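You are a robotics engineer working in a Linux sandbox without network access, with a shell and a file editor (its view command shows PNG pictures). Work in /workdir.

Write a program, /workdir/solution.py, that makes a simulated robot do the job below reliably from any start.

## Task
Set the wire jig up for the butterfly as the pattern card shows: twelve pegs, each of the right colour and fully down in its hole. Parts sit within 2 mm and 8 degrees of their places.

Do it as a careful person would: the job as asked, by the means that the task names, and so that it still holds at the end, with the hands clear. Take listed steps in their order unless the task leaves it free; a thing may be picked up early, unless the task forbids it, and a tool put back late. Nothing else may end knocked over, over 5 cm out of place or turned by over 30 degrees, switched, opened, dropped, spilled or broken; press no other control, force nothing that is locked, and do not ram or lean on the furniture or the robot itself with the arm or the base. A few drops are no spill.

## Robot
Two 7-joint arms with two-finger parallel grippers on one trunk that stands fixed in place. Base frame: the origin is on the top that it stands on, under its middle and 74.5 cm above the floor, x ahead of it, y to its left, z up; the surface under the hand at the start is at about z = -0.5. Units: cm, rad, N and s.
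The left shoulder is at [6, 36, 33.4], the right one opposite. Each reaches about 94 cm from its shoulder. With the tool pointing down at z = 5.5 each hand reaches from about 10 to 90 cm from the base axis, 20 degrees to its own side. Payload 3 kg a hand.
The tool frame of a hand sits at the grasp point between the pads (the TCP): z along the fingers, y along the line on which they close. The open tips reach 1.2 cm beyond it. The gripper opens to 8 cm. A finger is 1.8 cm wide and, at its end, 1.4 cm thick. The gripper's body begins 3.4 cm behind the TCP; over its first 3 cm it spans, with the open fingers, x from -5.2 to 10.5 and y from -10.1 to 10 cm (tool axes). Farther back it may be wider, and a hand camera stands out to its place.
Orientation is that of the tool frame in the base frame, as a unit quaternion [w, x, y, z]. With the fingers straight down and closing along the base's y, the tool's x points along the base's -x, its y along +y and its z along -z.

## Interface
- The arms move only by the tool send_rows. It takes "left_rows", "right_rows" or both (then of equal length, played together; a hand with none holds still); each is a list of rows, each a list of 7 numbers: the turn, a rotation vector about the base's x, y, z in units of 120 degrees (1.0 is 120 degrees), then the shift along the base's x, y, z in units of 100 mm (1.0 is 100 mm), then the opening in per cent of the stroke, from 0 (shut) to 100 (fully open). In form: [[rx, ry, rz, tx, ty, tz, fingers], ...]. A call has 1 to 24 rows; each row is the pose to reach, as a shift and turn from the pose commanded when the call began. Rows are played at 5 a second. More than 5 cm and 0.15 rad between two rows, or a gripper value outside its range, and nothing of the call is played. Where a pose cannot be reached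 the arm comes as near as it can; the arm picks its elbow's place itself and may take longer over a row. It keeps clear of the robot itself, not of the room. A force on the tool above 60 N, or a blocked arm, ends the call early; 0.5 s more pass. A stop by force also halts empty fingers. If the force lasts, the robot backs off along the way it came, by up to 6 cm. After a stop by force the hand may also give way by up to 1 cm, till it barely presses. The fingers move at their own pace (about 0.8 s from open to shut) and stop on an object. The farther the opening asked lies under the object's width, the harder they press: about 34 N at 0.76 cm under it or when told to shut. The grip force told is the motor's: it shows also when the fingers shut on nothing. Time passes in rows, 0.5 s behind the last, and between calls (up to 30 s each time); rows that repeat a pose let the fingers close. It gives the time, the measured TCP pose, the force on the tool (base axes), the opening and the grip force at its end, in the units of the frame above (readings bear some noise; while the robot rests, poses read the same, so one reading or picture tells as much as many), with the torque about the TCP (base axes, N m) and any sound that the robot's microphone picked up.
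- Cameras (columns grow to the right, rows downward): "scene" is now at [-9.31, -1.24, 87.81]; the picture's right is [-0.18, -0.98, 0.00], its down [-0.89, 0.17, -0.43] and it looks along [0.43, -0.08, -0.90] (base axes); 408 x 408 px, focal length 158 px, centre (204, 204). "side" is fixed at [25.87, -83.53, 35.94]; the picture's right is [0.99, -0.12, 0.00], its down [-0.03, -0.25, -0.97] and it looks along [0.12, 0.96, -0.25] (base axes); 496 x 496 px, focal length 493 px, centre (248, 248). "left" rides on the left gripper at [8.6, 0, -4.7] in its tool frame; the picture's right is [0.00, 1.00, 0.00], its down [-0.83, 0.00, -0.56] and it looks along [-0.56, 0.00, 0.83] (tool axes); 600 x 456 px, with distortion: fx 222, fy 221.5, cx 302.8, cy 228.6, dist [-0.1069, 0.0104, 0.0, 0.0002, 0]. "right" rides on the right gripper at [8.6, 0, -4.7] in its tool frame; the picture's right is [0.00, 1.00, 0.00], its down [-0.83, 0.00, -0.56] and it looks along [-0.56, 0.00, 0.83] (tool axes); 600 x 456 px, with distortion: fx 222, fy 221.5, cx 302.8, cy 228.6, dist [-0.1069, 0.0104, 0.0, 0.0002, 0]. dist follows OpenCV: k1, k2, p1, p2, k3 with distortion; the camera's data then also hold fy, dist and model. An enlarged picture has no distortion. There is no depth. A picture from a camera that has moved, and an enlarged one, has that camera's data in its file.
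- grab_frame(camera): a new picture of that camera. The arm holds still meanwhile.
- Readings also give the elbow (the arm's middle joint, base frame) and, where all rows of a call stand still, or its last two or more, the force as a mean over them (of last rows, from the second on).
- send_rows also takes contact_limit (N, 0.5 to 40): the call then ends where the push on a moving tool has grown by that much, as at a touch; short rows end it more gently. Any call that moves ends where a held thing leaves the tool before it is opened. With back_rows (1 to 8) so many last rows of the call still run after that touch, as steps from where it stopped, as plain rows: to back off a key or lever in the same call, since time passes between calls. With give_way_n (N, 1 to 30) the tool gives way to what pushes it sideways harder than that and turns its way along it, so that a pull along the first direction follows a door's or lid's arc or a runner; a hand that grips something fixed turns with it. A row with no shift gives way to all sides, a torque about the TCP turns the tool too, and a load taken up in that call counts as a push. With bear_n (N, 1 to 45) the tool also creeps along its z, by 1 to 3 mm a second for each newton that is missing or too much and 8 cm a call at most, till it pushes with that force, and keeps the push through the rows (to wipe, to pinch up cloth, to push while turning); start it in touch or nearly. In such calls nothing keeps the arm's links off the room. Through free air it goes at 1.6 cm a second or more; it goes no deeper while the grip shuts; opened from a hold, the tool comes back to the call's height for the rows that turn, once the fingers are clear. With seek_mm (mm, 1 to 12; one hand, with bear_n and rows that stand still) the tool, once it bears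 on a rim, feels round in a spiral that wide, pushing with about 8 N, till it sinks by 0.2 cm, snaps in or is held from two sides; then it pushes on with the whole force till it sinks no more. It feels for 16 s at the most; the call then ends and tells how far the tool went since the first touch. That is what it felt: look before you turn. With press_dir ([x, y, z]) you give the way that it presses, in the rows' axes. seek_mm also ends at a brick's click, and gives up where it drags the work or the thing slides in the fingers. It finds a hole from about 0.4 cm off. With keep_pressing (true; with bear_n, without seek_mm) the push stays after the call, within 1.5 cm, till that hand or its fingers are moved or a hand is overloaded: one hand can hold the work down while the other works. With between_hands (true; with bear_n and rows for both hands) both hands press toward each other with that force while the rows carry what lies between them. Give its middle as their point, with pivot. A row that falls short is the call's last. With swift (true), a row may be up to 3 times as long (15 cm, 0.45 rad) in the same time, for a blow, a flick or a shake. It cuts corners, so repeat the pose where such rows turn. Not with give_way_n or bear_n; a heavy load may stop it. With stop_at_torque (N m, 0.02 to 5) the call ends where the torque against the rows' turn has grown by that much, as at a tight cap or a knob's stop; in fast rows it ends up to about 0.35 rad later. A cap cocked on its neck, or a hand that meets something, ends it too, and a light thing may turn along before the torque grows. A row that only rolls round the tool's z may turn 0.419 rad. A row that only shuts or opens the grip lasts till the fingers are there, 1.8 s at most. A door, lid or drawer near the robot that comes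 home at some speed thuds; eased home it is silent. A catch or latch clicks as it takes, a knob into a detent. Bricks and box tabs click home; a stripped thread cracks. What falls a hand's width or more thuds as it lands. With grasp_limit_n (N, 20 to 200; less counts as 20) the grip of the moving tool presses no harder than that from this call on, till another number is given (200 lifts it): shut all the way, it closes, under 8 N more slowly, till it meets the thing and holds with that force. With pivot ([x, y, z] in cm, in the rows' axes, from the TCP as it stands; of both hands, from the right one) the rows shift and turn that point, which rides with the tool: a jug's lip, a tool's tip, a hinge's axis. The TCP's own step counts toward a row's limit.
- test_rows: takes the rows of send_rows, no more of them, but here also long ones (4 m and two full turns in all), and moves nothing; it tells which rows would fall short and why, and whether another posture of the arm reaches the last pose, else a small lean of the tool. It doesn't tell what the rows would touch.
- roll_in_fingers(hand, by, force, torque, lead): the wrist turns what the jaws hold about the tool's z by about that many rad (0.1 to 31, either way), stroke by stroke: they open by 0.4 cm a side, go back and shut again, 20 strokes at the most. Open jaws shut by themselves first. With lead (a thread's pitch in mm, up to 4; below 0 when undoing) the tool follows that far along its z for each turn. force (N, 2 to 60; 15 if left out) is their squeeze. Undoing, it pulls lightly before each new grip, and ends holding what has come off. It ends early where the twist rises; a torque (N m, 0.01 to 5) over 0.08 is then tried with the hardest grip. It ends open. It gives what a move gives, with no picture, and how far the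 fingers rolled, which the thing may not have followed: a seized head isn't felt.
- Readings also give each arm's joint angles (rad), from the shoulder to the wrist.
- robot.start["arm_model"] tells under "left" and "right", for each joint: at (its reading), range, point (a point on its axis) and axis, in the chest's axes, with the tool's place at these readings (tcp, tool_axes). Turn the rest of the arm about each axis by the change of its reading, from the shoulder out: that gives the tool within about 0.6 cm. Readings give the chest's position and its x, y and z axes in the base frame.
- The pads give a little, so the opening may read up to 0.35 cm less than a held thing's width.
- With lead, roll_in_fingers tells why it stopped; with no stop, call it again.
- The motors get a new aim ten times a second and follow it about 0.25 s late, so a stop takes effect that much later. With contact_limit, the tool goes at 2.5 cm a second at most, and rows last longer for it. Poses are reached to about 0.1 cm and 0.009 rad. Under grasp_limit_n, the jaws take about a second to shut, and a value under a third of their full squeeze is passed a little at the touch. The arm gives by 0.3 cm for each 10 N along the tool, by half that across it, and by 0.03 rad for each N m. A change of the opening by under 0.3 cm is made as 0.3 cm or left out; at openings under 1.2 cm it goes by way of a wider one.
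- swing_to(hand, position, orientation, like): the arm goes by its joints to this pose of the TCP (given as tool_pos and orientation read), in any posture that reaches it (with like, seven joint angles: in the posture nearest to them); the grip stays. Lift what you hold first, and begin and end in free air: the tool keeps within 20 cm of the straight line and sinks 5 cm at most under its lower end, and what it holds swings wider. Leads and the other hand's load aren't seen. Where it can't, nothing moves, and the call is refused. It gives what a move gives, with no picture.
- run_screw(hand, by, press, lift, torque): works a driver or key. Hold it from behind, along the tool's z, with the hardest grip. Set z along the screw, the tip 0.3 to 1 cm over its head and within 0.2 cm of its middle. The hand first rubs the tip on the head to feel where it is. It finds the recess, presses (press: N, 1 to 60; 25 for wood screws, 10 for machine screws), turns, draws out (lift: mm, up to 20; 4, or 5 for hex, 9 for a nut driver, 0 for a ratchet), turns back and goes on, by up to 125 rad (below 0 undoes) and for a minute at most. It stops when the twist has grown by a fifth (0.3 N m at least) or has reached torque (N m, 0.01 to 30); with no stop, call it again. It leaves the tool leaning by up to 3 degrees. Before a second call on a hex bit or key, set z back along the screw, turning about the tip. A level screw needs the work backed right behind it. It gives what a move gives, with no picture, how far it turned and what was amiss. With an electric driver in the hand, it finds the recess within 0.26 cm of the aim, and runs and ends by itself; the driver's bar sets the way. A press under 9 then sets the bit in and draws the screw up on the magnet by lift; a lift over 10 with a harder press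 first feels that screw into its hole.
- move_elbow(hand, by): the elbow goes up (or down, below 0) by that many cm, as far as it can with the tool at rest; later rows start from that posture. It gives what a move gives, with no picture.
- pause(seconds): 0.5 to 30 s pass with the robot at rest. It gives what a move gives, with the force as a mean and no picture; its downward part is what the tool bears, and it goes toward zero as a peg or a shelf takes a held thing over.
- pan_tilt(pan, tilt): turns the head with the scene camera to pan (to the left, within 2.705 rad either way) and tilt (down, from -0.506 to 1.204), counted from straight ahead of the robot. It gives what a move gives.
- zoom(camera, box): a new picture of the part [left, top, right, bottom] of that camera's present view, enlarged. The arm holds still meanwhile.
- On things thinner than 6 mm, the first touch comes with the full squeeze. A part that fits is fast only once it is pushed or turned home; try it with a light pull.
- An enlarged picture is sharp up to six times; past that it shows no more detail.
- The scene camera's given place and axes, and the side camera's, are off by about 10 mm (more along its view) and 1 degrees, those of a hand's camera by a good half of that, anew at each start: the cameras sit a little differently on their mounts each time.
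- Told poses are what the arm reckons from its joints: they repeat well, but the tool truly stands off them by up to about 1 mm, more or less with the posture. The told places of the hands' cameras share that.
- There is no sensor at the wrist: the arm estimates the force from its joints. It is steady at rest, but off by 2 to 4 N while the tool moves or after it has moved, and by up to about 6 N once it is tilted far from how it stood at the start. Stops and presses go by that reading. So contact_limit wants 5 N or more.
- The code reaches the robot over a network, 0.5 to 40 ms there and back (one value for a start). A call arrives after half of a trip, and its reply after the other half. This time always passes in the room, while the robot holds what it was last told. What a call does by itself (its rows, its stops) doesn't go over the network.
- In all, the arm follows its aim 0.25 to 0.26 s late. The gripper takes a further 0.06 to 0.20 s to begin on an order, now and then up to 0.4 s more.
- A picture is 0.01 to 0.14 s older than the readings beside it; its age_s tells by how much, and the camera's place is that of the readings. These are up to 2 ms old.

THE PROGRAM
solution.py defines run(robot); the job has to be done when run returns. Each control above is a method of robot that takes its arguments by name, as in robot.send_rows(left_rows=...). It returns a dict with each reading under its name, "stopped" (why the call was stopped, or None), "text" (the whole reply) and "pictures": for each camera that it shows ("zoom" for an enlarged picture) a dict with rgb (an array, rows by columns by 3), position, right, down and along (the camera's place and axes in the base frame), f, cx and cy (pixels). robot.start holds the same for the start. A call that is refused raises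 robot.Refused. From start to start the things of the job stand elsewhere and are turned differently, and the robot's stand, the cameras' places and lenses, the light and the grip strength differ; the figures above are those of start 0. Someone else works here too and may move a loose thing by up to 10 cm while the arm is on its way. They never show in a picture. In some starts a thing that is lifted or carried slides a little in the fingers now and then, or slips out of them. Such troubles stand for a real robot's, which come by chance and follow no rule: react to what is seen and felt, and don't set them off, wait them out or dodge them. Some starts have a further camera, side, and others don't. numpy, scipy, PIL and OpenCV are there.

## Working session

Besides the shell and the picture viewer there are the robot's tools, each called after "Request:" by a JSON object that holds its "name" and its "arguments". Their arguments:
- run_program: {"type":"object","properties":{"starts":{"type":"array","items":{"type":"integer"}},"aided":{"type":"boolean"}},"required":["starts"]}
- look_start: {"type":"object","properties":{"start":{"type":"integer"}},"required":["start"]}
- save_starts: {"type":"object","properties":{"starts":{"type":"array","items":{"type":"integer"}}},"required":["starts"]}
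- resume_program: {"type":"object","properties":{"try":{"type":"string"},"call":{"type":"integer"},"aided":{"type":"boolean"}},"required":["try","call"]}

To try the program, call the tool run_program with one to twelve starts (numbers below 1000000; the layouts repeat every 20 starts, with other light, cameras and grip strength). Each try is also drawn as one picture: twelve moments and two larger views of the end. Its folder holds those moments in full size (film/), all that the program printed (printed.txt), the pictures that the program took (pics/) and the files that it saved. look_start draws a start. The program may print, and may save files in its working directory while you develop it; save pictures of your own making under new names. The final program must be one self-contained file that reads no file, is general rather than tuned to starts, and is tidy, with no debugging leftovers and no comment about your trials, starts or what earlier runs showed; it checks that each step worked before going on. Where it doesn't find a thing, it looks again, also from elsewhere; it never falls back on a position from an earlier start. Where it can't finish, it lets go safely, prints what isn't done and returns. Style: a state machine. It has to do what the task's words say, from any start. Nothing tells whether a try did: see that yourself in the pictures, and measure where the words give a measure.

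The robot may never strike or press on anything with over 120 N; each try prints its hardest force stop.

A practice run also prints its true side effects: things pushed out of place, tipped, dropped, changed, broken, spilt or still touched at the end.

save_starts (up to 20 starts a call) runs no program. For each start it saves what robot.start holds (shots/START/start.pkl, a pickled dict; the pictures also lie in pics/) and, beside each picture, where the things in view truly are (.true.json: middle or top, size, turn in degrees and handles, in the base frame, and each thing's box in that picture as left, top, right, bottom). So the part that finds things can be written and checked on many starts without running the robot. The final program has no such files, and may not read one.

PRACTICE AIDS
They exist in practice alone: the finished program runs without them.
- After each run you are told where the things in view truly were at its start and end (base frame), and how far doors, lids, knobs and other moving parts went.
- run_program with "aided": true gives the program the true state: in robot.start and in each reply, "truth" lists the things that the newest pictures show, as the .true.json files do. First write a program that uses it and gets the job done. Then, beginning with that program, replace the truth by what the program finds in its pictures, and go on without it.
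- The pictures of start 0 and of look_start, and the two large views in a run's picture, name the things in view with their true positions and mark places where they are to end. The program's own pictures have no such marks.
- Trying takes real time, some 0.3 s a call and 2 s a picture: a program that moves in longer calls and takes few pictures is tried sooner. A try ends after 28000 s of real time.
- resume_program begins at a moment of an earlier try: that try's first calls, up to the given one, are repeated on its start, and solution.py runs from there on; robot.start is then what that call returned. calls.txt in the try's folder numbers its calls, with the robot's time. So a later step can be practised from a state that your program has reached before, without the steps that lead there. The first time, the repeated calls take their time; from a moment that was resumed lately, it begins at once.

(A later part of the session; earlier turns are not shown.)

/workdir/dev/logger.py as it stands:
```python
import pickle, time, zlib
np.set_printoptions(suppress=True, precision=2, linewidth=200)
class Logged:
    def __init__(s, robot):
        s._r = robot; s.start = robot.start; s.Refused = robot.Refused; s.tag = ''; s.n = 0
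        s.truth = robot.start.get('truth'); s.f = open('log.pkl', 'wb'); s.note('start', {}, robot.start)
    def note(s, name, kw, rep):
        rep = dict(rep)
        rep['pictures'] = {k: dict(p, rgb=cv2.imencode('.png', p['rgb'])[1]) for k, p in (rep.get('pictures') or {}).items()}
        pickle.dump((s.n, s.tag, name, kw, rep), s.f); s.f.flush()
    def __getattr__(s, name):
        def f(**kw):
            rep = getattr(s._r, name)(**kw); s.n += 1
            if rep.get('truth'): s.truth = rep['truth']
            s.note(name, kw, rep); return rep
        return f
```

Request:
{"name": "run_program", "arguments": {"starts": [69,81,83,88,94,97,99,87], "aided": true}}

```text
start 69: the program ran to its end; ended at 982 s after 1110 calls; force stops 0; side effects: none; picture: runs/017_start69/film.png
truly, at the start (base frame, cm): wire jig middle [33.9, -6.5, 1.2], turned -92.0 degrees; blue jig peg middle [28.1, 5.9, 1.5], turned -1.0 degrees; blue jig peg middle [32.7, -22.1, 2.5], turned -91.0 degrees; red jig peg middle [33.1, 10.1, 2.5], turned -91.0 degrees; red jig peg middle [32.7, -26.9, 2.5], turned -91.0 degrees; green jig peg middle [37.9, 10.0, 2.5], turned -91.0 degrees; green jig peg middle [37.5, -27.0, 2.5], turned -91.0 degrees; green jig peg middle [28.4, 14.9, 2.5], turned -91.0 degrees; green jig peg middle [27.9, -22.1, 2.5], turned -91.0 degrees; yellow jig peg middle [38.0, 14.8, 2.5], turned -91.0 degrees; yellow jig peg middle [27.9, -26.9, 2.5], turned -91.0 degrees; yellow jig peg middle [33.2, 14.9, 2.5], turned -91.0 degrees; yellow jig peg middle [37.5, -22.2, 2.5], turned -91.0 degrees; pattern card middle [57.6, 4.3, 12.8], turned -87.0 degrees; peg block middle [32.7, -24.5, 1.1], turned -91.0 degrees; peg block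 middle [33.1, 12.5, 1.1], turned -91.0 degrees
truly, at the end (base frame, cm): wire jig middle [33.9, -6.5, 1.2], turned -92.0 degrees; blue jig peg middle [28.1, 5.9, 1.5], turned -2.0 degrees; blue jig peg middle [37.7, -12.7, 2.7], turned -91.0 degrees; red jig peg middle [31.1, 6.4, 1.3], turned -17.0 degrees; red jig peg middle [29.7, -10.4, 2.7], turned -91.0 degrees; green jig peg middle [35.9, -6.6, 2.7], turned -91.0 degrees; green jig peg middle [31.9, -6.5, 2.7], turned -91.0 degrees; green jig peg middle [34.2, 1.5, 2.7], turned -91.0 degrees; green jig peg middle [33.6, -14.6, 2.7], turned -91.0 degrees; yellow jig peg middle [28.2, 1.7, 2.7], turned -31.0 degrees; yellow jig peg middle [39.8, -8.8, 2.7], turned -91.0 degrees; yellow jig peg middle [40.0, -4.8, 2.7], turned -91.0 degrees; yellow jig peg middle [27.6, -14.3, 2.7], turned 11.0 degrees
155 DROPPED red [31.74  4.75  7.88]
155 INSERT: the held thing left the tool
297 GRIP: there is no room to take the blue peg
336 GRIP: there is no room to take the red peg
463 DROPPED red [ 30.36 -14.1    7.94]
463 INSERT: the held thing left the tool
618 DROPPED yellow [ 29.11 -15.39   7.91]
618 INSERT: the held thing left the tool
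718 GRIP: there is no room to take the blue peg
756 GRIP: there is no room to take the red peg
800 GRIP: there is no room to take the blue peg
839 GRIP: there is no room to take the red peg
882 GRIP: there is no room to take the blue peg
920 GRIP: there is no room to take the red peg
1110 Not done: blue peg in B6, red peg in C2

start 81: the program ran to its end; ended at 578 s after 709 calls; force stops 0; side effects: none; picture: runs/017_start81/film.png
truly, at the start (base frame, cm): wire jig middle [32.9, -0.6, 1.7], turned -91.0 degrees; blue jig peg middle [25.5, 13.5, 2.4], turned 125.0 degrees; blue jig peg middle [33.6, -16.7, 2.9], turned -91.0 degrees; red jig peg middle [34.2, 15.5, 2.9], turned -91.0 degrees; red jig peg middle [33.5, -21.5, 2.9], turned -91.0 degrees; green jig peg middle [39.0, 15.4, 2.9], turned -91.0 degrees; green jig peg middle [38.3, -21.6, 2.9], turned -91.0 degrees; green jig peg middle [30.3, 23.2, 2.4], turned -135.0 degrees; green jig peg middle [28.8, -16.6, 2.9], turned -91.0 degrees; yellow jig peg middle [39.1, 20.2, 2.9], turned -91.0 degrees; yellow jig peg middle [29.3, -24.6, 2.4], turned -86.0 degrees; yellow jig peg middle [34.3, 20.3, 2.9], turned -91.0 degrees; yellow jig peg middle [38.4, -16.8, 2.9], turned -91.0 degrees; pattern card middle [61.2, -2.6, 13.2], turned -86.0 degrees; peg block middle [33.6, -19.1, 1.6], turned -91.0 degrees; peg block middle [34.2, 17.9, 1.6], turned -91.0 degrees
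truly, at the end (base frame, cm): wire jig middle [32.9, -0.6, 1.7], turned -91.0 degrees; blue jig peg middle [37.0, 5.4, 3.1], turned 102.0 degrees; blue jig peg middle [36.8, -6.6, 3.1], turned -91.0 degrees; red jig peg middle [29.0, 3.5, 3.1], turned -91.0 degrees; red jig peg middle [28.9, -4.5, 3.1], turned 1.0 degrees; green jig peg middle [34.9, -0.6, 3.1], turned -91.0 degrees; green jig peg middle [30.9, -0.5, 3.1], turned -91.0 degrees; green jig peg middle [33.1, 7.4, 3.1], turned -135.0 degrees; green jig peg middle [32.8, -8.6, 3.1], turned -91.0 degrees; yellow jig peg middle [27.1, 7.5, 3.1], turned -91.0 degrees; yellow jig peg middle [38.9, -2.7, 3.1], turned -79.0 degrees; yellow jig peg middle [39.0, 1.3, 3.1], turned -91.0 degrees; yellow jig peg middle [26.8, -8.5, 3.1], turned -92.0 degrees
120 DROPPED blue [31.26  9.45  8.32]
120 INSERT: the held thing left the tool
382 DROPPED yellow [ 30.12 -22.74   8.78]
382 INSERT: the held thing left the tool
503 DROPPED red [ 31.52 -13.96   8.37]
503 INSERT: the held thing left the tool
709 All pegs are set as the card shows.

start 83: the program ran to its end; ended at 998 s after 1191 calls; force stops 0; side effects: none; picture: runs/017_start83/film.png
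truly, at the start (base frame, cm): wire jig middle [29.4, 2.4, 1.2], turned -173.0 degrees; blue jig peg middle [20.5, 17.1, 1.6], turned 102.0 degrees; blue jig peg middle [36.2, -13.0, 2.5], turned -78.0 degrees; red jig peg middle [29.6, 18.5, 2.5], turned -78.0 degrees; red jig peg middle [37.2, -17.7, 2.5], turned -78.0 degrees; green jig peg middle [34.3, 19.5, 2.5], turned -78.0 degrees; green jig peg middle [41.9, -16.7, 2.5], turned -78.0 degrees; green jig peg middle [23.9, 22.3, 2.5], turned -78.0 degrees; green jig peg middle [31.5, -14.0, 2.5], turned -78.0 degrees; yellow jig peg middle [33.3, 24.2, 2.5], turned -78.0 degrees; yellow jig peg middle [32.5, -18.6, 2.5], turned -78.0 degrees; yellow jig peg middle [28.6, 23.2, 2.5], turned -78.0 degrees; yellow jig peg middle [40.9, -12.0, 2.5], turned -78.0 degrees; peg block middle [36.7, -15.3, 1.1], turned -78.0 degrees; pattern card middle [54.5, 12.6, 12.8], turned -75.0 degrees; wire jig board middle [31.9, 2.6, -0.1], turned -78.0 degrees
truly, at the end (base frame, cm): wire jig middle [29.4, 2.4, 1.2], turned -173.0 degrees; blue jig peg middle [23.9, -2.3, 2.7], turned -146.0 degrees; blue jig peg middle [35.8, -0.9, 2.7], turned -78.0 degrees; red jig peg middle [7.2, 9.5, 0.5], turned 0.0 degrees; red jig peg middle [32.9, 6.8, 2.7], turned -78.0 degrees; green jig peg middle [29.1, 4.4, 2.7], turned -78.0 degrees; green jig peg middle [21.4, 1.4, 2.7], turned -78.0 degrees; green jig peg middle [37.3, 3.3, 2.7], turned -78.0 degrees; green jig peg middle [29.6, 0.4, 2.7], turned -78.0 degrees; yellow jig peg middle [20.7, 7.4, 2.7], turned -78.0 degrees; yellow jig peg middle [32.1, -3.4, 2.7], turned -78.0 degrees; yellow jig peg middle [36.6, 9.3, 2.7], turned -79.0 degrees; yellow jig peg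 middle [28.1, -3.8, 2.7], turned -169.0 degrees
188 DROPPED red [30.04 16.88  7.81]
188 INSERT: the held thing left the tool
328 DROPPED blue [31.05 -2.93 17.96]
328 INSERT: the held thing left the tool
599 DROPPED yellow [31.41 -5.89  7.83]
599 INSERT: the held thing left the tool
792 INSPECT: the red peg cannot be seen from two sides
912 INSPECT: the red peg cannot be seen from two sides
957 INSPECT: the red peg cannot be seen from two sides
1001 INSPECT: the red peg cannot be seen from two sides
1191 Not done: red peg in G2

start 88: the program ran to its end; ended at 901 s after 1022 calls; force stops 0; side effects: none; picture: runs/017_start88/film.png
truly, at the start (base frame, cm): wire jig middle [27.1, -1.2, 1.2], turned -103.0 degrees; blue jig peg middle [18.3, 15.3, 1.1], turned 140.0 degrees; blue jig peg middle [24.4, -17.1, 2.4], turned -103.0 degrees; red jig peg middle [31.6, 14.3, 2.4], turned -103.0 degrees; red jig peg middle [23.3, -21.8, 2.4], turned -103.0 degrees; green jig peg middle [36.3, 13.2, 2.4], turned -103.0 degrees; green jig peg middle [28.0, -22.8, 2.4], turned -103.0 degrees; green jig peg middle [29.8, 22.5, 1.9], turned -109.0 degrees; green jig peg middle [19.7, -16.0, 2.4], turned -103.0 degrees; yellow jig peg middle [37.4, 17.9, 2.4], turned -103.0 degrees; yellow jig peg middle [18.3, -24.6, 0.9], turned -13.0 degrees; yellow jig peg middle [32.7, 19.0, 2.4], turned -103.0 degrees; yellow jig peg middle [29.1, -18.2, 2.4], turned -103.0 degrees; pattern card middle [53.2, 4.2, 12.7], turned -108.0 degrees; peg block middle [32.2, 16.6, 1.1], turned -103.0 degrees; peg block middle [23.9, -19.4, 1.1], turned -103.0 degrees
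truly, at the end (base frame, cm): wire jig middle [27.1, -1.2, 1.2], turned -103.0 degrees; blue jig peg middle [32.3, 3.7, 2.6], turned -146.0 degrees; blue jig peg middle [29.6, -8.0, 2.6], turned -103.0 degrees; red jig peg middle [24.0, 3.6, 2.6], turned -101.0 degrees; red jig peg middle [22.2, -4.2, 2.6], turned -93.0 degrees; green jig peg middle [29.0, -1.6, 2.6], turned -102.0 degrees; green jig peg middle [25.1, -0.8, 2.6], turned -102.0 degrees; green jig peg middle [28.8, 6.6, 2.6], turned -109.0 degrees; green jig peg middle [25.3, -9.0, 2.6], turned -94.0 degrees; yellow jig peg middle [33.4, -0.6, 2.6], turned -103.0 degrees; yellow jig peg middle [32.5, -4.5, 2.6], turned -57.0 degrees; yellow jig peg middle [23.0, 7.9, 2.6], turned -103.0 degrees; yellow jig peg middle [19.4, -7.6, 2.6], turned -158.0 degrees
120 DROPPED blue [23.88 10.74  7.89]
120 INSERT: the held thing left the tool
432 DROPPED blue [30.98 -3.   18.  ]
432 INSERT: the held thing left the tool
556 DROPPED green [25.14 -8.99  7.8 ]
556 INSERT: the held thing left the tool
726 DROPPED yellow [32.1  -6.2   7.83]
726 INSERT: the held thing left the tool
1022 All pegs are set as the card shows.

start 94: the program ran to its end; ended at 827 s after 990 calls; force stops 0; side effects: none; picture: runs/017_start94/film.png
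truly, at the start (base frame, cm): wire jig middle [26.1, 3.1, 0.9], turned -172.0 degrees; blue jig peg middle [18.7, 20.1, 1.7], turned -129.0 degrees; blue jig peg middle [27.1, -12.6, 2.2], turned -95.0 degrees; red jig peg middle [29.2, 14.4, 1.0], turned 174.0 degrees; red jig peg middle [26.7, -17.4, 2.2], turned -95.0 degrees; green jig peg middle [34.7, 19.0, 2.2], turned -95.0 degrees; green jig peg middle [31.5, -17.8, 2.2], turned -95.0 degrees; green jig peg middle [25.5, 24.7, 2.2], turned -95.0 degrees; green jig peg middle [22.3, -12.2, 2.2], turned -95.0 degrees; yellow jig peg middle [35.1, 23.8, 2.2], turned -95.0 degrees; yellow jig peg middle [21.9, -17.0, 2.2], turned -95.0 degrees; yellow jig peg middle [30.3, 24.2, 2.2], turned -95.0 degrees; yellow jig peg middle [31.9, -13.0, 2.2], turned -95.0 degrees; pattern card middle [53.4, -4.6, 12.5], turned -97.0 degrees; peg block middle [26.9, -15.0, 0.8], turned -95.0 degrees; wire jig board middle [27.5, 3.5, -0.4], turned -95.0 degrees
truly, at the end (base frame, cm): wire jig middle [26.0, 3.2, 0.9], turned -172.0 degrees; blue jig peg middle [32.5, 0.1, 2.4], turned -126.0 degrees; blue jig peg middle [20.7, -1.6, 2.4], turned 34.0 degrees; red jig peg middle [39.9, 6.8, 0.2], turned 137.0 degrees; red jig peg middle [29.5, 7.7, 2.4], turned -95.0 degrees; green jig peg middle [25.8, 5.2, 2.4], turned -95.0 degrees; green jig peg middle [18.1, 2.0, 2.4], turned -95.0 degrees; green jig peg middle [34.0, 4.3, 2.4], turned -105.0 degrees; green jig peg middle [26.3, 1.2, 2.4], turned -95.0 degrees; yellow jig peg middle [17.3, 8.0, 2.4], turned -95.0 degrees; yellow jig peg middle [28.8, -2.5, 2.4], turned -96.0 degrees; yellow jig peg middle [33.1, 10.2, 2.4], turned -95.0 degrees; yellow jig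 peg middle [24.9, -3.1, 2.4], turned -125.0 degrees
120 DROPPED blue [29.47  4.66  7.62]
120 INSERT: the held thing left the tool
362 DROPPED red [31.1  -2.98 17.98]
362 INSERT: the held thing left the tool
518 DROPPED blue [25.28 -9.42  7.51]
518 INSERT: the held thing left the tool
681 GRIP: there is no room to take the red peg
772 GRIP: there is no room to take the red peg
815 GRIP: there is no room to take the red peg
906 GRIP: there is no room to take the red peg
990 Not done: red peg in G2

start 97: the program ran to its end; ended at 962 s after 1112 calls; force stops 0; side effects: none; picture: runs/017_start97/film.png
truly, at the start (base frame, cm): wire jig middle [28.4, -1.9, 0.8], turned -5.0 degrees; blue jig peg middle [22.0, 16.3, 1.6], turned -88.0 degrees; blue jig peg middle [25.5, -16.8, 2.1], turned -103.0 degrees; red jig peg middle [32.7, 14.6, 2.1], turned -103.0 degrees; red jig peg middle [24.4, -21.5, 2.1], turned -103.0 degrees; green jig peg middle [37.4, 13.5, 2.1], turned -103.0 degrees; green jig peg middle [29.1, -22.6, 2.1], turned -103.0 degrees; green jig peg middle [29.1, 20.3, 2.1], turned -103.0 degrees; green jig peg middle [20.8, -15.8, 2.1], turned -103.0 degrees; yellow jig peg middle [38.5, 18.2, 2.1], turned -103.0 degrees; yellow jig peg middle [19.8, -20.4, 2.1], turned -103.0 degrees; yellow jig peg middle [33.8, 19.2, 2.1], turned -103.0 degrees; yellow jig peg middle [30.2, -17.9, 2.1], turned -103.0 degrees; pattern card middle [52.9, -12.0, 12.4], turned -94.0 degrees; peg block middle [33.3, 16.9, 0.7], turned -103.0 degrees; peg block middle [25.0, -19.2, 0.7], turned -103.0 degrees
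truly, at the end (base frame, cm): wire jig middle [28.4, -1.9, 0.8], turned -5.0 degrees; blue jig peg middle [34.7, 1.6, 2.3], turned -88.0 degrees; blue jig peg middle [22.8, 2.6, 2.3], turned -102.0 degrees; red jig peg middle [32.0, -6.2, 2.3], turned -102.0 degrees; red jig peg middle [24.1, -5.5, 2.3], turned -103.0 degrees; green jig peg middle [36.4, -2.6, 2.3], turned -113.0 degrees; green jig peg middle [28.6, 0.1, 2.3], turned -103.0 degrees; green jig peg middle [20.4, -1.2, 2.3], turned 66.0 degrees; green jig peg middle [28.3, -3.9, 2.3], turned -103.0 degrees; yellow jig peg middle [26.9, 4.3, 2.3], turned -103.0 degrees; yellow jig peg middle [42.2, -14.7, -0.3], turned 167.0 degrees; yellow jig peg middle [30.9, 3.9, 2.3], turned -111.0 degrees; yellow jig peg middle [35.9, -8.5, 2.3], turned -103.0 degrees
154 DROPPED green [31.55 12.49  7.65]
154 INSERT: the held thing left the tool
331 INSPECT: the green peg is not where it was seen
389 DROPPED yellow [ 32.62 -11.01   7.71]
389 INSERT: the held thing left the tool
510 DROPPED blue [23.89 -5.12  7.44]
510 INSERT: the held thing left the tool
634 GRIP: there is no room to take the yellow peg
672 GRIP: there is no room to take the yellow peg
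746 DROPPED green [31.    3.01 17.98]
746 INSERT: the held thing left the tool
846 GRIP: there is no room to take the yellow peg
884 GRIP: there is no room to take the yellow peg
922 GRIP: there is no room to take the yellow peg
1112 Not done: yellow peg in A1

start 99: the program ran to its end; ended at 1026 s after 1273 calls; force stops 0; side effects: none; picture: runs/017_start99/film.png
truly, at the start (base frame, cm): wire jig middle [27.5, 11.4, 1.7], turned 83.0 degrees; blue jig peg middle [24.7, 26.9, 2.9], turned -83.0 degrees; blue jig peg middle [33.2, -4.5, 2.9], turned -83.0 degrees; red jig peg middle [29.4, 27.5, 2.9], turned -83.0 degrees; red jig peg middle [33.7, -9.2, 2.9], turned -83.0 degrees; green jig peg middle [34.2, 28.1, 2.9], turned -83.0 degrees; green jig peg middle [38.5, -8.7, 2.9], turned -83.0 degrees; green jig peg middle [24.1, 31.7, 2.9], turned -83.0 degrees; green jig peg middle [28.4, -5.0, 2.9], turned -83.0 degrees; yellow jig peg middle [37.1, 30.2, 2.4], turned -35.0 degrees; yellow jig peg middle [29.0, -9.8, 2.9], turned -83.0 degrees; yellow jig peg middle [28.9, 32.3, 2.9], turned -83.0 degrees; yellow jig peg middle [37.9, -3.9, 2.9], turned -83.0 degrees; pattern card middle [56.2, 9.9, 13.2], turned -78.0 degrees; peg block middle [29.1, 29.9, 1.6], turned -83.0 degrees
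truly, at the end (base frame, cm): wire jig middle [27.5, 11.4, 1.7], turned 83.0 degrees; blue jig peg middle [24.2, 17.8, 3.1], turned -93.0 degrees; blue jig peg middle [22.8, 5.9, 3.1], turned -83.0 degrees; red jig peg middle [31.9, 14.9, 3.1], turned -83.0 degrees; red jig peg middle [31.0, 7.0, 3.1], turned -63.0 degrees; green jig peg middle [26.6, 3.5, 3.1], turned -124.0 degrees; green jig peg middle [28.4, 19.4, 3.1], turned -83.0 degrees; green jig peg middle [8.6, -12.3, 0.7], turned 90.0 degrees; green jig peg middle [29.5, 11.1, 3.1], turned -83.0 degrees; yellow jig peg middle [34.4, 18.7, 3.1], turned -45.0 degrees; yellow jig peg middle [32.5, 2.8, 3.1], turned -84.0 degrees; yellow jig peg middle [21.7, 14.1, 3.1], turned -84.0 degrees; yellow jig peg middle [21.3, 10.1, 3.1], turned -80.0 degrees
135 DROPPED green [25.45 28.25  8.22]
135 INSERT: the held thing left the tool
325 DROPPED green [28.5  19.37  8.26]
325 INSERT: the held thing left the tool
536 DROPPED red [32.45 -2.1   8.45]
536 INSERT: the held thing left the tool
633 INSPECT: the red peg is not where it was seen
739 HAND_OVER: the green peg has slipped out of the fingers
841 INSPECT: the green peg cannot be seen from two sides
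885 INSPECT: the green peg cannot be seen from two sides
989 INSPECT: the green peg cannot be seen from two sides
1033 INSPECT: the green peg cannot be seen from two sides
1273 Not done: green peg in E5

start 87: the program ran to its end; ended at 636 s after 765 calls; force stops 0; side effects: none; picture: runs/017_start87/film.png
truly, at the start (base frame, cm): wire jig middle [26.8, 1.8, 0.7], turned -175.0 degrees; blue jig peg middle [16.9, 16.1, 1.5], turned -68.0 degrees; blue jig peg middle [25.2, -12.9, 2.0], turned -92.0 degrees; red jig peg middle [26.2, 19.3, 2.0], turned -92.0 degrees; red jig peg middle [25.1, -17.7, 2.0], turned -92.0 degrees; green jig peg middle [31.0, 19.1, 2.0], turned -92.0 degrees; green jig peg middle [29.9, -17.8, 2.0], turned -92.0 degrees; green jig peg middle [21.6, 24.2, 2.0], turned -92.0 degrees; green jig peg middle [20.4, -12.7, 2.0], turned -92.0 degrees; yellow jig peg middle [35.5, 21.6, 1.5], turned -40.0 degrees; yellow jig peg middle [20.3, -17.5, 2.0], turned -92.0 degrees; yellow jig peg middle [26.4, 24.1, 2.0], turned -92.0 degrees; yellow jig peg middle [30.0, -13.0, 2.0], turned -92.0 degrees; pattern card middle [50.6, -4.4, 12.3], turned -94.0 degrees; peg block middle [26.3, 21.7, 0.6], turned -92.0 degrees
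truly, at the end (base frame, cm): wire jig middle [26.8, 1.8, 0.7], turned -175.0 degrees; blue jig peg middle [33.1, -1.6, 2.2], turned 171.0 degrees; blue jig peg middle [21.2, -2.8, 2.2], turned -92.0 degrees; red jig peg middle [30.4, 6.1, 2.2], turned -92.0 degrees; red jig peg middle [22.4, 5.4, 2.2], turned 21.0 degrees; green jig peg middle [26.6, 3.8, 2.2], turned -92.0 degrees; green jig peg middle [18.8, 1.0, 2.2], turned -92.0 degrees; green jig peg middle [34.8, 2.5, 2.2], turned -102.0 degrees; green jig peg middle [27.0, -0.2, 2.2], turned -92.0 degrees; yellow jig peg middle [34.2, 8.5, 2.2], turned -39.0 degrees; yellow jig peg middle [29.3, -4.0, 2.2], turned -92.0 degrees; yellow jig peg middle [18.2, 7.0, 2.2], turned -164.0 degrees; yellow jig peg middle [25.3, -4.4, 2.2], turned -129.0 degrees
120 DROPPED blue [31.63 -0.1   7.22]
120 INSERT: the held thing left the tool
334 DROPPED yellow [20.5  12.21  7.38]
334 INSERT: the held thing left the tool
528 DROPPED red [ 24.68 -13.73   7.21]
528 INSERT: the held thing left the tool
649 DROPPED yellow [25.37 -4.38  7.35]
649 INSERT: the held thing left the tool
765 All pegs are set as the card shows.
```

```bash
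cd /workdir && wc -l src/* && cat dev/build.sh && cat src/a_head.py src/b_vision.py
```

```text
  211 src/a_head.py
  282 src/b_vision.py
  156 src/c_pegs.py
  226 src/d_arms.py
  111 src/e_plan.py
  502 src/f_job.py
 1488 total
#!/bin/sh
cd /workdir; if [ "$1" = final ]; then cat src/*.py > solution.py; else cat src/*.py dev/logger.py dev/hooks.py $@ > solution.py; fi; python3 -m py_compile solution.py; wc -l solution.py
"""Sets the wire jig up with coloured pegs as the pattern card shows.

The hand cameras are calibrated on the jig's own holes, the pattern is read from the card, and
the pegs are then set one by one. A peg that lies on its side or stands on its head is passed
to the other hand, which takes it along its axis. The steps are the states of the class Job.
Lengths are in cm, angles in rad, places in the base frame.
"""
import itertools
from collections import Counter, namedtuple
from contextlib import suppress
from enum import Enum, auto
from functools import cached_property

import cv2
import numpy as np
from scipy import ndimage
from scipy.optimize import least_squares
from scipy.spatial import cKDTree
from scipy.spatial.transform import Rotation

# The make of the parts.
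COLUMNS, ROWS = "ABCDEFGHI", "1234567"
PEG_COUNT = 12
PITCH = 2.0
COUNTERSINK = 0.1
JIG_SIZE = (21.0, 17.0, 1.8)
BLOCK_SIZE = (8.4, 13.2, 1.6)
BLOCK_OFFSET = 18.5
BOARD_SIZE = (56.0, 22.0, 0.8)
CARD_PITCH = 3.0
CARD_SPAN = (-16.5, 25.5)
CARD_HEIGHT = 26.6
RADIUS = {"blue": 1.25, "red": 1.0, "green": 0.8, "yellow": 0.6}
HEAD, BEVEL, STEM, STEM_RADIUS = 2.2, 0.1, 1.1, 0.23

# The make of the robot.
SHOULDER = (6.0, 36.0, 33.4)
ELBOW_HEIGHT, FOREARM, WRIST = 66.0, 39.3, 20.7
ELBOW_TURN = 0.45
NEAREST, FARTHEST = 33.0, 80.0
FULL_OPENING, MOST_ROWS = 8.0, 22
FINGER_TIP, FINGER_WIDTH = 1.2, 1.8
CAMERA_PLACE = (8.6, 0.0, -4.7)
CAMERA_AXES = {"right": (0, 1, 0), "down": (-0.83, 0, -0.56), "along": (-0.56, 0, 0.83)}

# How a peg is handled.
SHARE = 0.9
MOST_LEAN = 0.3
YAWS = np.radians(np.arange(-180, 180, 10))
SLIDES = np.arange(-1.5, 1.1, 0.05)
MOST_SETBACKS, MOST_PICKS = 30, 50

# Free places for the left hand; the right hand's are their mirror images.
PARK, GATE, HUB = (42, 33, 58), (40, 14, 33), (30, -8, 18)
OVERVIEWS = ((30, 0, 32), (34, -4, 30), (40, 6, 32), (30, -16, 32), (24, -6, 30), (42, -12, 33))
CARD_VIEWS = (((40, 0, 34), -0.25), ((38, -12, 34), -0.4), ((44, 8, 34), -0.1), ((34, -6, 32), -0.45))
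SEARCH_VIEWS = (((26, -4, 24), 0.5), ((26, -16, 26), 0.5), ((30, -30, 28), 0.4), ((38, -30, 28), 0),
                ((36, -16, 26), 0), ((38, -2, 26), 0))
LAYING_PLACE = (14, 0, 0)
MEETING_PLACES, MEETING_YAW = ((31, -3, 18), (30, -3, 20), (29, -3, 23)), -2.0

NODES = np.array([(i, j) for j in range(-3, 4) for i in range(-4, 5)])
WIDE_NODES = np.stack(np.meshgrid(range(-10, 11), range(-10, 11)), -1)
UP, FLAT = np.array([0.0, 0.0, 1.0]), np.array([1.0, 1.0, 0.0])
CIRCLE = np.array([(np.cos(a), np.sin(a)) for a in np.radians(np.arange(0, 360, 10))])
SHIFTS, LEVEL, ANY_WAY = np.eye(6)[:3], np.eye(6)[[0, 1, 2, 5]], np.eye(6)


class Setback(Exception):
    """A step did not work out."""


# ---------------------------------------------------------------------------- geometry

def length(v):
    return np.linalg.norm(v, axis=-1)


def unit(v):
    return v / np.linalg.norm(v, axis=-1, keepdims=True)


def turn(rotation_vector):
    return Rotation.from_rotvec(rotation_vector).as_matrix()


def wrap(angle):
    return (angle + np.pi) % (2 * np.pi) - np.pi


def heading(v):
    return np.arctan2(v[1], v[0])


def across(v):
    """Two unit vectors at right angles to v and to each other."""
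    a = unit(np.cross(v, np.eye(3)[np.argmin(np.abs(v))]))
    return a, np.cross(unit(v), a)


def on_grid(nodes):
    return (np.abs(nodes) <= (4, 3)).all(-1)


def hole_name(node):
    return COLUMNS[node[0] + 4] + ROWS[node[1] + 3]


class Slab:
    """A level box, given by the middle of its top."""

    def __init__(self, top, yaw, size):
        self.top, self.yaw, self.size = np.array(top, float), yaw, size
        self.axes = turn(yaw * UP)

    def local(self, points):
        return (points - self.top) @ self.axes

    def outside(self, points):
        """How far the points lie outside the outline, seen from above."""
        over = np.abs(self.local(points)[..., :2]) - np.array(self.size[:2]) / 2
        return length(np.maximum(over, 0)) + np.minimum(over.max(-1), 0)

    def distance(self, points):
        return np.maximum(self.outside(points), points[..., 2] - self.top[2])


class Jig(Slab):
    """The jig: its x runs from column A to I, its y from row 1 to 7."""

    def __init__(self, top, yaw):
        super().__init__(top, yaw, JIG_SIZE)
        self.board_z = self.top[2] - JIG_SIZE[2]
        self.table_z = self.board_z - BOARD_SIZE[2]

    def hole(self, nodes, depth=0.0):
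        return self.top + PITCH * np.asarray(nodes) @ self.axes[:, :2].T - depth * UP


class Card:
    """The leaning card with its stand: x to the right, y up its face, z out of it."""

    def __init__(self, middle, axes, table_z, pattern):
        self.middle, self.axes, self.pattern = middle, axes, pattern
        self.top_z = table_z + CARD_HEIGHT

    def distance(self, points):
        x, _, z = np.moveaxis((points - self.middle) @ self.axes, -1, 0)
        return np.max([z, CARD_SPAN[0] - x, x - CARD_SPAN[1], points[..., 2] - self.top_z], 0)


class Peg:
    """A peg: the middle of its head, and its axis, which points toward the stem."""

    def __init__(self, colour, middle, axis=-UP):
        self.colour, self.radius = colour, RADIUS[colour]
        self.middle, self.axis = np.array(middle, float), unit(np.array(axis, float))
        self.crown = self.middle - self.axis * HEAD / 2
        self.shoulder = self.middle + self.axis * HEAD / 2
        self.tip = self.shoulder + self.axis * STEM
        self.tilt = np.arccos(np.clip(-self.axis[2], -1, 1))
        self.upright = self.tilt < MOST_LEAN

    def moved(self, place, axes):
        return Peg(self.colour, place + axes @ self.middle, axes @ self.axis)

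    def relative_to(self, place, axes):
        return Peg(self.colour, (self.middle - place) @ axes, self.axis @ axes)

    def reversed(self):
        return Peg(self.colour, self.middle, -self.axis)

    @cached_property
    def rims(self):
        """Points round the circular edges of the head."""
        ring = CIRCLE @ across(self.axis)
        return np.vstack([self.shoulder + self.radius * ring,
                          self.crown + BEVEL * self.axis + self.radius * ring,
                          self.crown + (self.radius - BEVEL) * ring])

    @cached_property
    def profile(self):
        """Points that fill the shape of a lying peg as seen from above."""
        along = np.arange(0, HEAD + STEM + 0.05, 0.1)[:, None, None]
        radii = np.where(along < HEAD + 0.05, self.radius, STEM_RADIUS)
        aside = np.outer(np.linspace(-1, 1, 11), unit(np.cross(self.axis, UP)))
        return (self.crown + along * self.axis + radii * aside).reshape(-1, 3)

    def lowest(self):
        return min(self.rims[:, 2].min(), self.tip[2])

    def outline(self, eye):
        """Evenly spaced points round the head as it is seen from the eye, and their normals."""
        sight, rays = self.middle - eye, self.rims - eye
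        flat = rays @ np.transpose(across(sight)) / (rays @ sight)[:, None]
        corners = cv2.convexHull(flat.astype(np.float32), returnPoints=False).ravel()
        following = np.roll(corners, -1)
        way = np.r_[0, np.cumsum(length(flat[following] - flat[corners]))]
        share, k = np.modf(np.interp((np.arange(60) + 0.5) / 60 * way[-1], way, range(len(way))))
        a, b = rays[corners[k.astype(int)]], rays[following[k.astype(int)]]
        return eye + a + share[:, None] * (b - a), unit(np.cross(b, a))

    def distance(self, points):
        off = points - self.middle
        along = off @ self.axis
        side = length(off - along[..., None] * self.axis)
        head = np.maximum(side - self.radius, np.abs(along) - HEAD / 2)
        stem = np.maximum(side - STEM_RADIUS, np.abs(along - STEM) - HEAD / 2)
        return np.minimum(head, stem)


# ---------------------------------------------------------------------------- pictures

class View:
    """A picture and its camera. The mount (turn, shift) corrects the camera's told place."""

    def __init__(self, picture, mount, white):
        self.picture, self.white = picture, white
        self.size = np.array(picture["rgb"].shape[1::-1])
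        self.lens = np.array([[picture["f"], 0, picture["cx"] - 0.5],
                              [0, picture.get("fy", picture["f"]), picture["cy"] - 0.5],
                              [0, 0, 1]])
        self.distortion = np.array(picture.get("dist", np.zeros(5)), float)
        told = np.column_stack([picture["right"], picture["down"], picture["along"]])
        self.told_axes = Rotation.from_matrix(told).as_matrix()
        self.remount(mount)

    def remount(self, mount):
        self.axes = self.told_axes @ turn(mount[:3])
        self.place = self.picture["position"] + self.told_axes @ mount[3:]

    def project(self, points):
        local = (np.reshape(points, (-1, 3)) - self.place) @ self.axes
        x, y = (local[:, :2] / np.maximum(local[:, 2:], 0.1)).T
        k1, k2, p1, p2, k3 = self.distortion
        rr = x * x + y * y
        gain = 1 + rr * (k1 + rr * (k2 + rr * k3))
        bent = np.column_stack([x * gain + 2 * p1 * x * y + p2 * (rr + 2 * x * x),
                                y * gain + 2 * p2 * x * y + p1 * (rr + 2 * y * y)])
        pixels = bent * np.diag(self.lens)[:2] + self.lens[:2, 2]
        return np.clip(pixels, -1e4, 1e4).reshape(np.shape(points)[:-1] + (2,))

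    def straighten(self, pixels):
        """Pixels as points (x, y, 1) in the camera's axes."""
        if not len(pixels):
            return np.zeros((0, 3))
        flat = cv2.undistortPointsIter(np.array(pixels, float).reshape(-1, 1, 2), self.lens,
                                       self.distortion, None, None, (3, 30, 1e-9))
        return np.column_stack([flat.reshape(-1, 2), np.ones(len(flat))])

    def rays(self, pixels):
        return unit(self.straighten(pixels) @ self.axes.T)

    def on_level(self, pixels, z):
        rays = self.rays(pixels)
        return self.place + rays * (z - self.place[2]) / np.minimum(rays[:, 2:], -0.01)

    def pixel(self, point):
        """The width of a pixel at this point."""
        return length(point - self.place) / self.lens[0, 0]

    def shows(self, points, border=4):
        pixels = self.project(points)
        return ((pixels > border) & (pixels < self.size - 1 - border)).all(-1)

    def sample(self, image, points):
        """The image's values at a two-dimensional array of points."""
        return cv2.remap(image, self.project(points).astype(np.float32), None, cv2.INTER_LINEAR)

    @cached_property
    def smooth(self):
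        return cv2.GaussianBlur(self.picture["rgb"].astype(np.float32), (0, 0), 0.7)

    @cached_property
    def shades(self):
        """The logarithms of the balanced colours."""
        return np.log(self.smooth / self.white + 8).astype(np.float32)

    @cached_property
    def darkness(self):
        """How much darker each pixel is than what surrounds it, from 0 to 1."""
        grey = self.smooth.mean(2)
        return 1 - grey / (cv2.medianBlur(grey.astype(np.uint8), 31) + np.float32(1))

    @cached_property
    def spots(self):
        """The middles of the small dark marks."""
        weight = np.clip(self.darkness - 0.3, 0, 0.35)
        labels, count = ndimage.label(weight > 0)
        area = np.bincount(labels.ravel())
        small = [k for k in range(1, count + 1) if area[k] < 350]
        return np.reshape(ndimage.center_of_mass(weight, labels, small), (-1, 2))[:, ::-1]

    @cached_property
    def masks(self):
        """For each colour, the pixels that have it, told by the ratios of red, green and blue."""
        red, green, blue = np.moveaxis(self.shades, -1, 0)
        reddish, yellowish = red - green, green - blue
        masks = {"blue": (yellowish < 0.7 * reddish - 0.28) & (blue > red),
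                 "red": (reddish > 0.43) & (reddish > 0.5 * yellowish + 0.22) & (red > blue + 0.25),
                 "green": (reddish < 0) & (yellowish > reddish + 0.38) & (yellowish > 0),
                 "yellow": (np.abs(reddish - 0.2) < 0.2) & (yellowish > 0.6 * reddish + 0.47),
                 "wood": length(np.dstack([reddish - 0.23, yellowish - 0.33])) < 0.17}
        return {name: cv2.morphologyEx(mask.astype(np.uint8), cv2.MORPH_OPEN, np.ones((3, 3)))
                for name, mask in masks.items()}

    def patches(self, colour):
        """The middles of the sizeable patches of this colour."""
        _, _, stats, middles = cv2.connectedComponentsWithStats(self.masks[colour])
        return middles[1:][stats[1:, cv2.CC_STAT_AREA] > (0.02 * self.lens[0, 0]) ** 2]


# ---------------------------------------------------------------------------- jig and card

def warp(points, homography):
    return cv2.perspectiveTransform(np.array(points, float).reshape(-1, 1, 2), homography)[:, 0]


def grow_lattice(points, seed, neighbours):
    """The lattice round the seed, as its nodes and the indices of their points, or None."""
    first, *others = neighbours - seed
    normal = unit(np.array([-first[1], first[0]]))
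    second = next((step for step in others if abs(unit(step) @ normal) > 0.75), None)
    if second is None:
        return None
    second = second * np.sign(second @ normal)
    homography = np.vstack([np.column_stack([first, second, seed]), [0, 0, 1]])
    for reach, slack, least in ((1, 0.2, 7), (2, 0.15, 12), (4, 0.12, 20), (9, 0.1, 25),
                                (10, 0.09, 30), (10, 0.08, 30)):
        cells = warp(points, np.linalg.pinv(homography))
        nodes = np.round(cells)
        fits = (np.abs(nodes).max(1) <= reach) & (length(cells - nodes) < slack)
        if len(np.unique(nodes[fits], axis=0)) < least:
            return None
        homography, _ = cv2.findHomography(nodes[fits], points[fits],
                                           cv2.LMEDS if reach > 1 else 0)
        if homography is None:
            return None
    return nodes[fits].astype(int), np.flatnonzero(fits)


def find_lattices(points):
    """The lattices among the points, the fullest first."""
    if len(points) < 30:
        return []
    tree, uses, lattices = cKDTree(points), Counter(), []
    for k, seed in enumerate(points):
        lattice = uses[k] < 4 and grow_lattice(points, seed, points[tree.query(seed, 7)[1][1:]])
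        if lattice:
            uses.update(lattice[1])
            lattices.append(lattice)
    return sorted(lattices, key=lambda lattice: -len(lattice[0]))


def frame_grid(nodes, least):
    """The turn and the middle of the one nine by seven frame that holds most nodes, or None."""
    frames = list(itertools.product((np.eye(2, dtype=int), np.array([[0, -1], [1, 0]])),
                                    itertools.product(range(-6, 7), repeat=2)))
    counts = np.array([on_grid(nodes @ quarter - middle).sum() for quarter, middle in frames])
    runner_up, best = np.argsort(counts)[-2:]
    return frames[best] if counts[best] >= max(least, counts[runner_up] + 2) else None


def fit_jig(view, nodes, pixels, guess):
    """The jig whose holes at these nodes are seen at these pixels."""
    def misfit(x):
        holes = Jig(x[:3], x[3]).hole(nodes, COUNTERSINK)
        return (view.project(holes) - pixels).ravel()

    x = least_squares(misfit, [*guess.top, guess.yaw], loss="soft_l1", f_scale=0.3).x
    return Jig(x[:3], x[3]), np.median(np.abs(misfit(x)))


def lettering_match(view, jig):
    """How well the jig's margins show the letters and digits that they should."""
    labels = [(letter, PITCH * (i - 4), side * 7.45)
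              for i, letter in enumerate(COLUMNS) for side in (-1, 1)]
    labels += [(digit, side * 9.45, PITCH * (j - 3))
               for j, digit in enumerate(ROWS) for side in (-1, 1)]
    steps = np.arange(-17, 18) * 0.05
    patch = np.stack(np.meshgrid(steps, -steps), -1)
    scores = []
    for text, x, y in labels:
        points = jig.hole((patch + (x, y)) / PITCH)
        (width, height), _ = cv2.getTextSize(text, cv2.FONT_HERSHEY_SIMPLEX, 0.8, 2)
        glyph = cv2.putText(np.zeros((27, 27), np.uint8), text,
                            (14 - width // 2, 12 + height // 2),
                            cv2.FONT_HERSHEY_SIMPLEX, 0.8, 255, 2)
        glyph = cv2.GaussianBlur(glyph.astype(np.float32), (0, 0), 1.5)
        seen = view.sample(view.darkness, points)
        scores.append(cv2.matchTemplate(seen, glyph, cv2.TM_CCOEFF_NORMED).max())
    return np.mean(scores)


Sighting = namedtuple("Sighting", "jig view nodes pixels")


def find_jig(view, level):
    """Finds the whole jig, which lies near this height, and reads which way round it is."""
    pixels = view.spots[view.rays(view.spots)[:, 2] < -0.45]
    points = view.on_level(pixels, level)
    for nodes, indices in find_lattices(points[:, :2]):
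        frame = frame_grid(nodes, 32)
        if frame is None:
            continue
        nodes = nodes @ frame[0] - frame[1]
        nodes, indices = nodes[on_grid(nodes)], indices[on_grid(nodes)]
        design = np.column_stack([nodes, np.ones(len(nodes))])
        step, _, middle = np.linalg.lstsq(design, points[indices], rcond=None)[0]
        jig, misfit = fit_jig(view, nodes, pixels[indices], Jig(middle, heading(step)))
        if misfit > 0.6 or abs(jig.top[2] - level) > 5:
            continue
        other = Jig(jig.top, wrap(jig.yaw + np.pi))
        lead = lettering_match(view, jig) - lettering_match(view, other)
        if lead > 0.06:
            return Sighting(jig, view, nodes, pixels[indices])
        if lead < -0.06:
            return Sighting(other, view, -nodes, pixels[indices])
    return None


def follow_jig(view, jig, hidden):
    """The jig measured anew from the holes in sight, or None if it is not where it was."""
    holes = jig.hole(NODES, COUNTERSINK)
    gaps, indices = cKDTree(view.on_level(view.spots, holes[0, 2])).query(holes)
    in_sight = view.shows(holes, 8) & ~hidden(holes) & (unit(view.place - holes)[:, 2] > 0.5)
    found = in_sight & (gaps < 0.25)
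    if found.sum() < max(0.85 * in_sight.sum(), 8):
        return None
    jig, misfit = fit_jig(view, NODES[found], view.spots[indices[found]], jig)
    return jig if misfit < 0.6 else None


def fit_mount(sightings):
    """The camera's mount that makes all these sightings show one jig; the jig; the misfit."""
    def misfit(x):
        jig, gaps = Jig(x[6:9], x[9]), []
        for _, view, nodes, pixels in sightings:
            view.remount(x[:6])
            gaps.append((view.project(jig.hole(nodes, COUNTERSINK)) - pixels).ravel())
        return gaps

    first = sightings[0].jig
    x = least_squares(lambda x: np.concatenate(misfit(x)), [0] * 6 + [*first.top, first.yaw],
                      loss="soft_l1", f_scale=0.3, x_scale="jac").x
    return x[:6], Jig(x[6:9], x[9]), max(np.median(np.abs(gaps)) for gaps in misfit(x))


def jig_white(view, jig):
    """The colour of the jig's bare top in this picture, scaled to a mean of one."""
    between = jig.hole(NODES[None] * 0.75 + 0.37)
    colour = np.median(view.sample(view.smooth, between)[0], 0)
    return colour / colour.mean()


def read_marks(view, middle, axes):
    """What is printed at the nodes of a lattice on the card: a colour, or None for a dot."""
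    nodes = WIDE_NODES.reshape(-1, 2)
    patch = np.array(list(itertools.product(np.linspace(-0.3, 0.3, 13), repeat=2)))
    points = middle + CARD_PITCH * (nodes[:, None] + patch) @ axes[:, :2].T
    darkness = view.sample(view.darkness, points)
    core = darkness[:, length(patch) < 0.08].max(1)
    rim = darkness[:, length(patch) > 0.22].max(1)
    marks = {tuple(node): None for node in nodes[(core > 0.3) & (rim < 0.6 * core)].tolist()}
    for colour in RADIUS:
        share = view.sample(view.masks[colour], points)[:, length(patch) < 0.16].mean(1)
        marks.update({tuple(node): colour for node in nodes[share > 0.6].tolist()})
    return marks


def find_card(view, table_z):
    """Finds the card's whole grid and reads the pattern from it."""
    points = view.straighten(view.spots)[:, :2]
    for nodes, indices in find_lattices(points):
        sheet = np.column_stack([nodes * (CARD_PITCH, -CARD_PITCH), np.zeros(len(nodes))])
        _, rotation, shift = cv2.solvePnP(sheet, points[indices], np.eye(3), None)
        axes, middle = view.axes @ turn(rotation.ravel()), view.place + view.axes @ shift.ravel()
        marks = read_marks(view, middle, axes) if axes[2, 2] < 0.9 else {}
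        frame = frame_grid(np.reshape(list(marks), (-1, 2)), len(NODES) - 3)
        if frame is None:
            continue
        quarter, offset = frame
        upward = 1 if (axes[:, :2] @ quarter)[2, 1] > 0 else -1
        quarter, offset = upward * quarter, upward * np.array(offset)
        axes[:, :2] = axes[:, :2] @ quarter
        pattern = {tuple((node @ quarter - offset).tolist()): colour
                   for node, colour in marks.items() if colour}
        pattern = {node: colour for node, colour in pattern.items() if on_grid(node)}
        if len(pattern) == PEG_COUNT:
            return Card(middle + CARD_PITCH * axes[:, :2] @ offset, axes, table_z, pattern)
    return None
```

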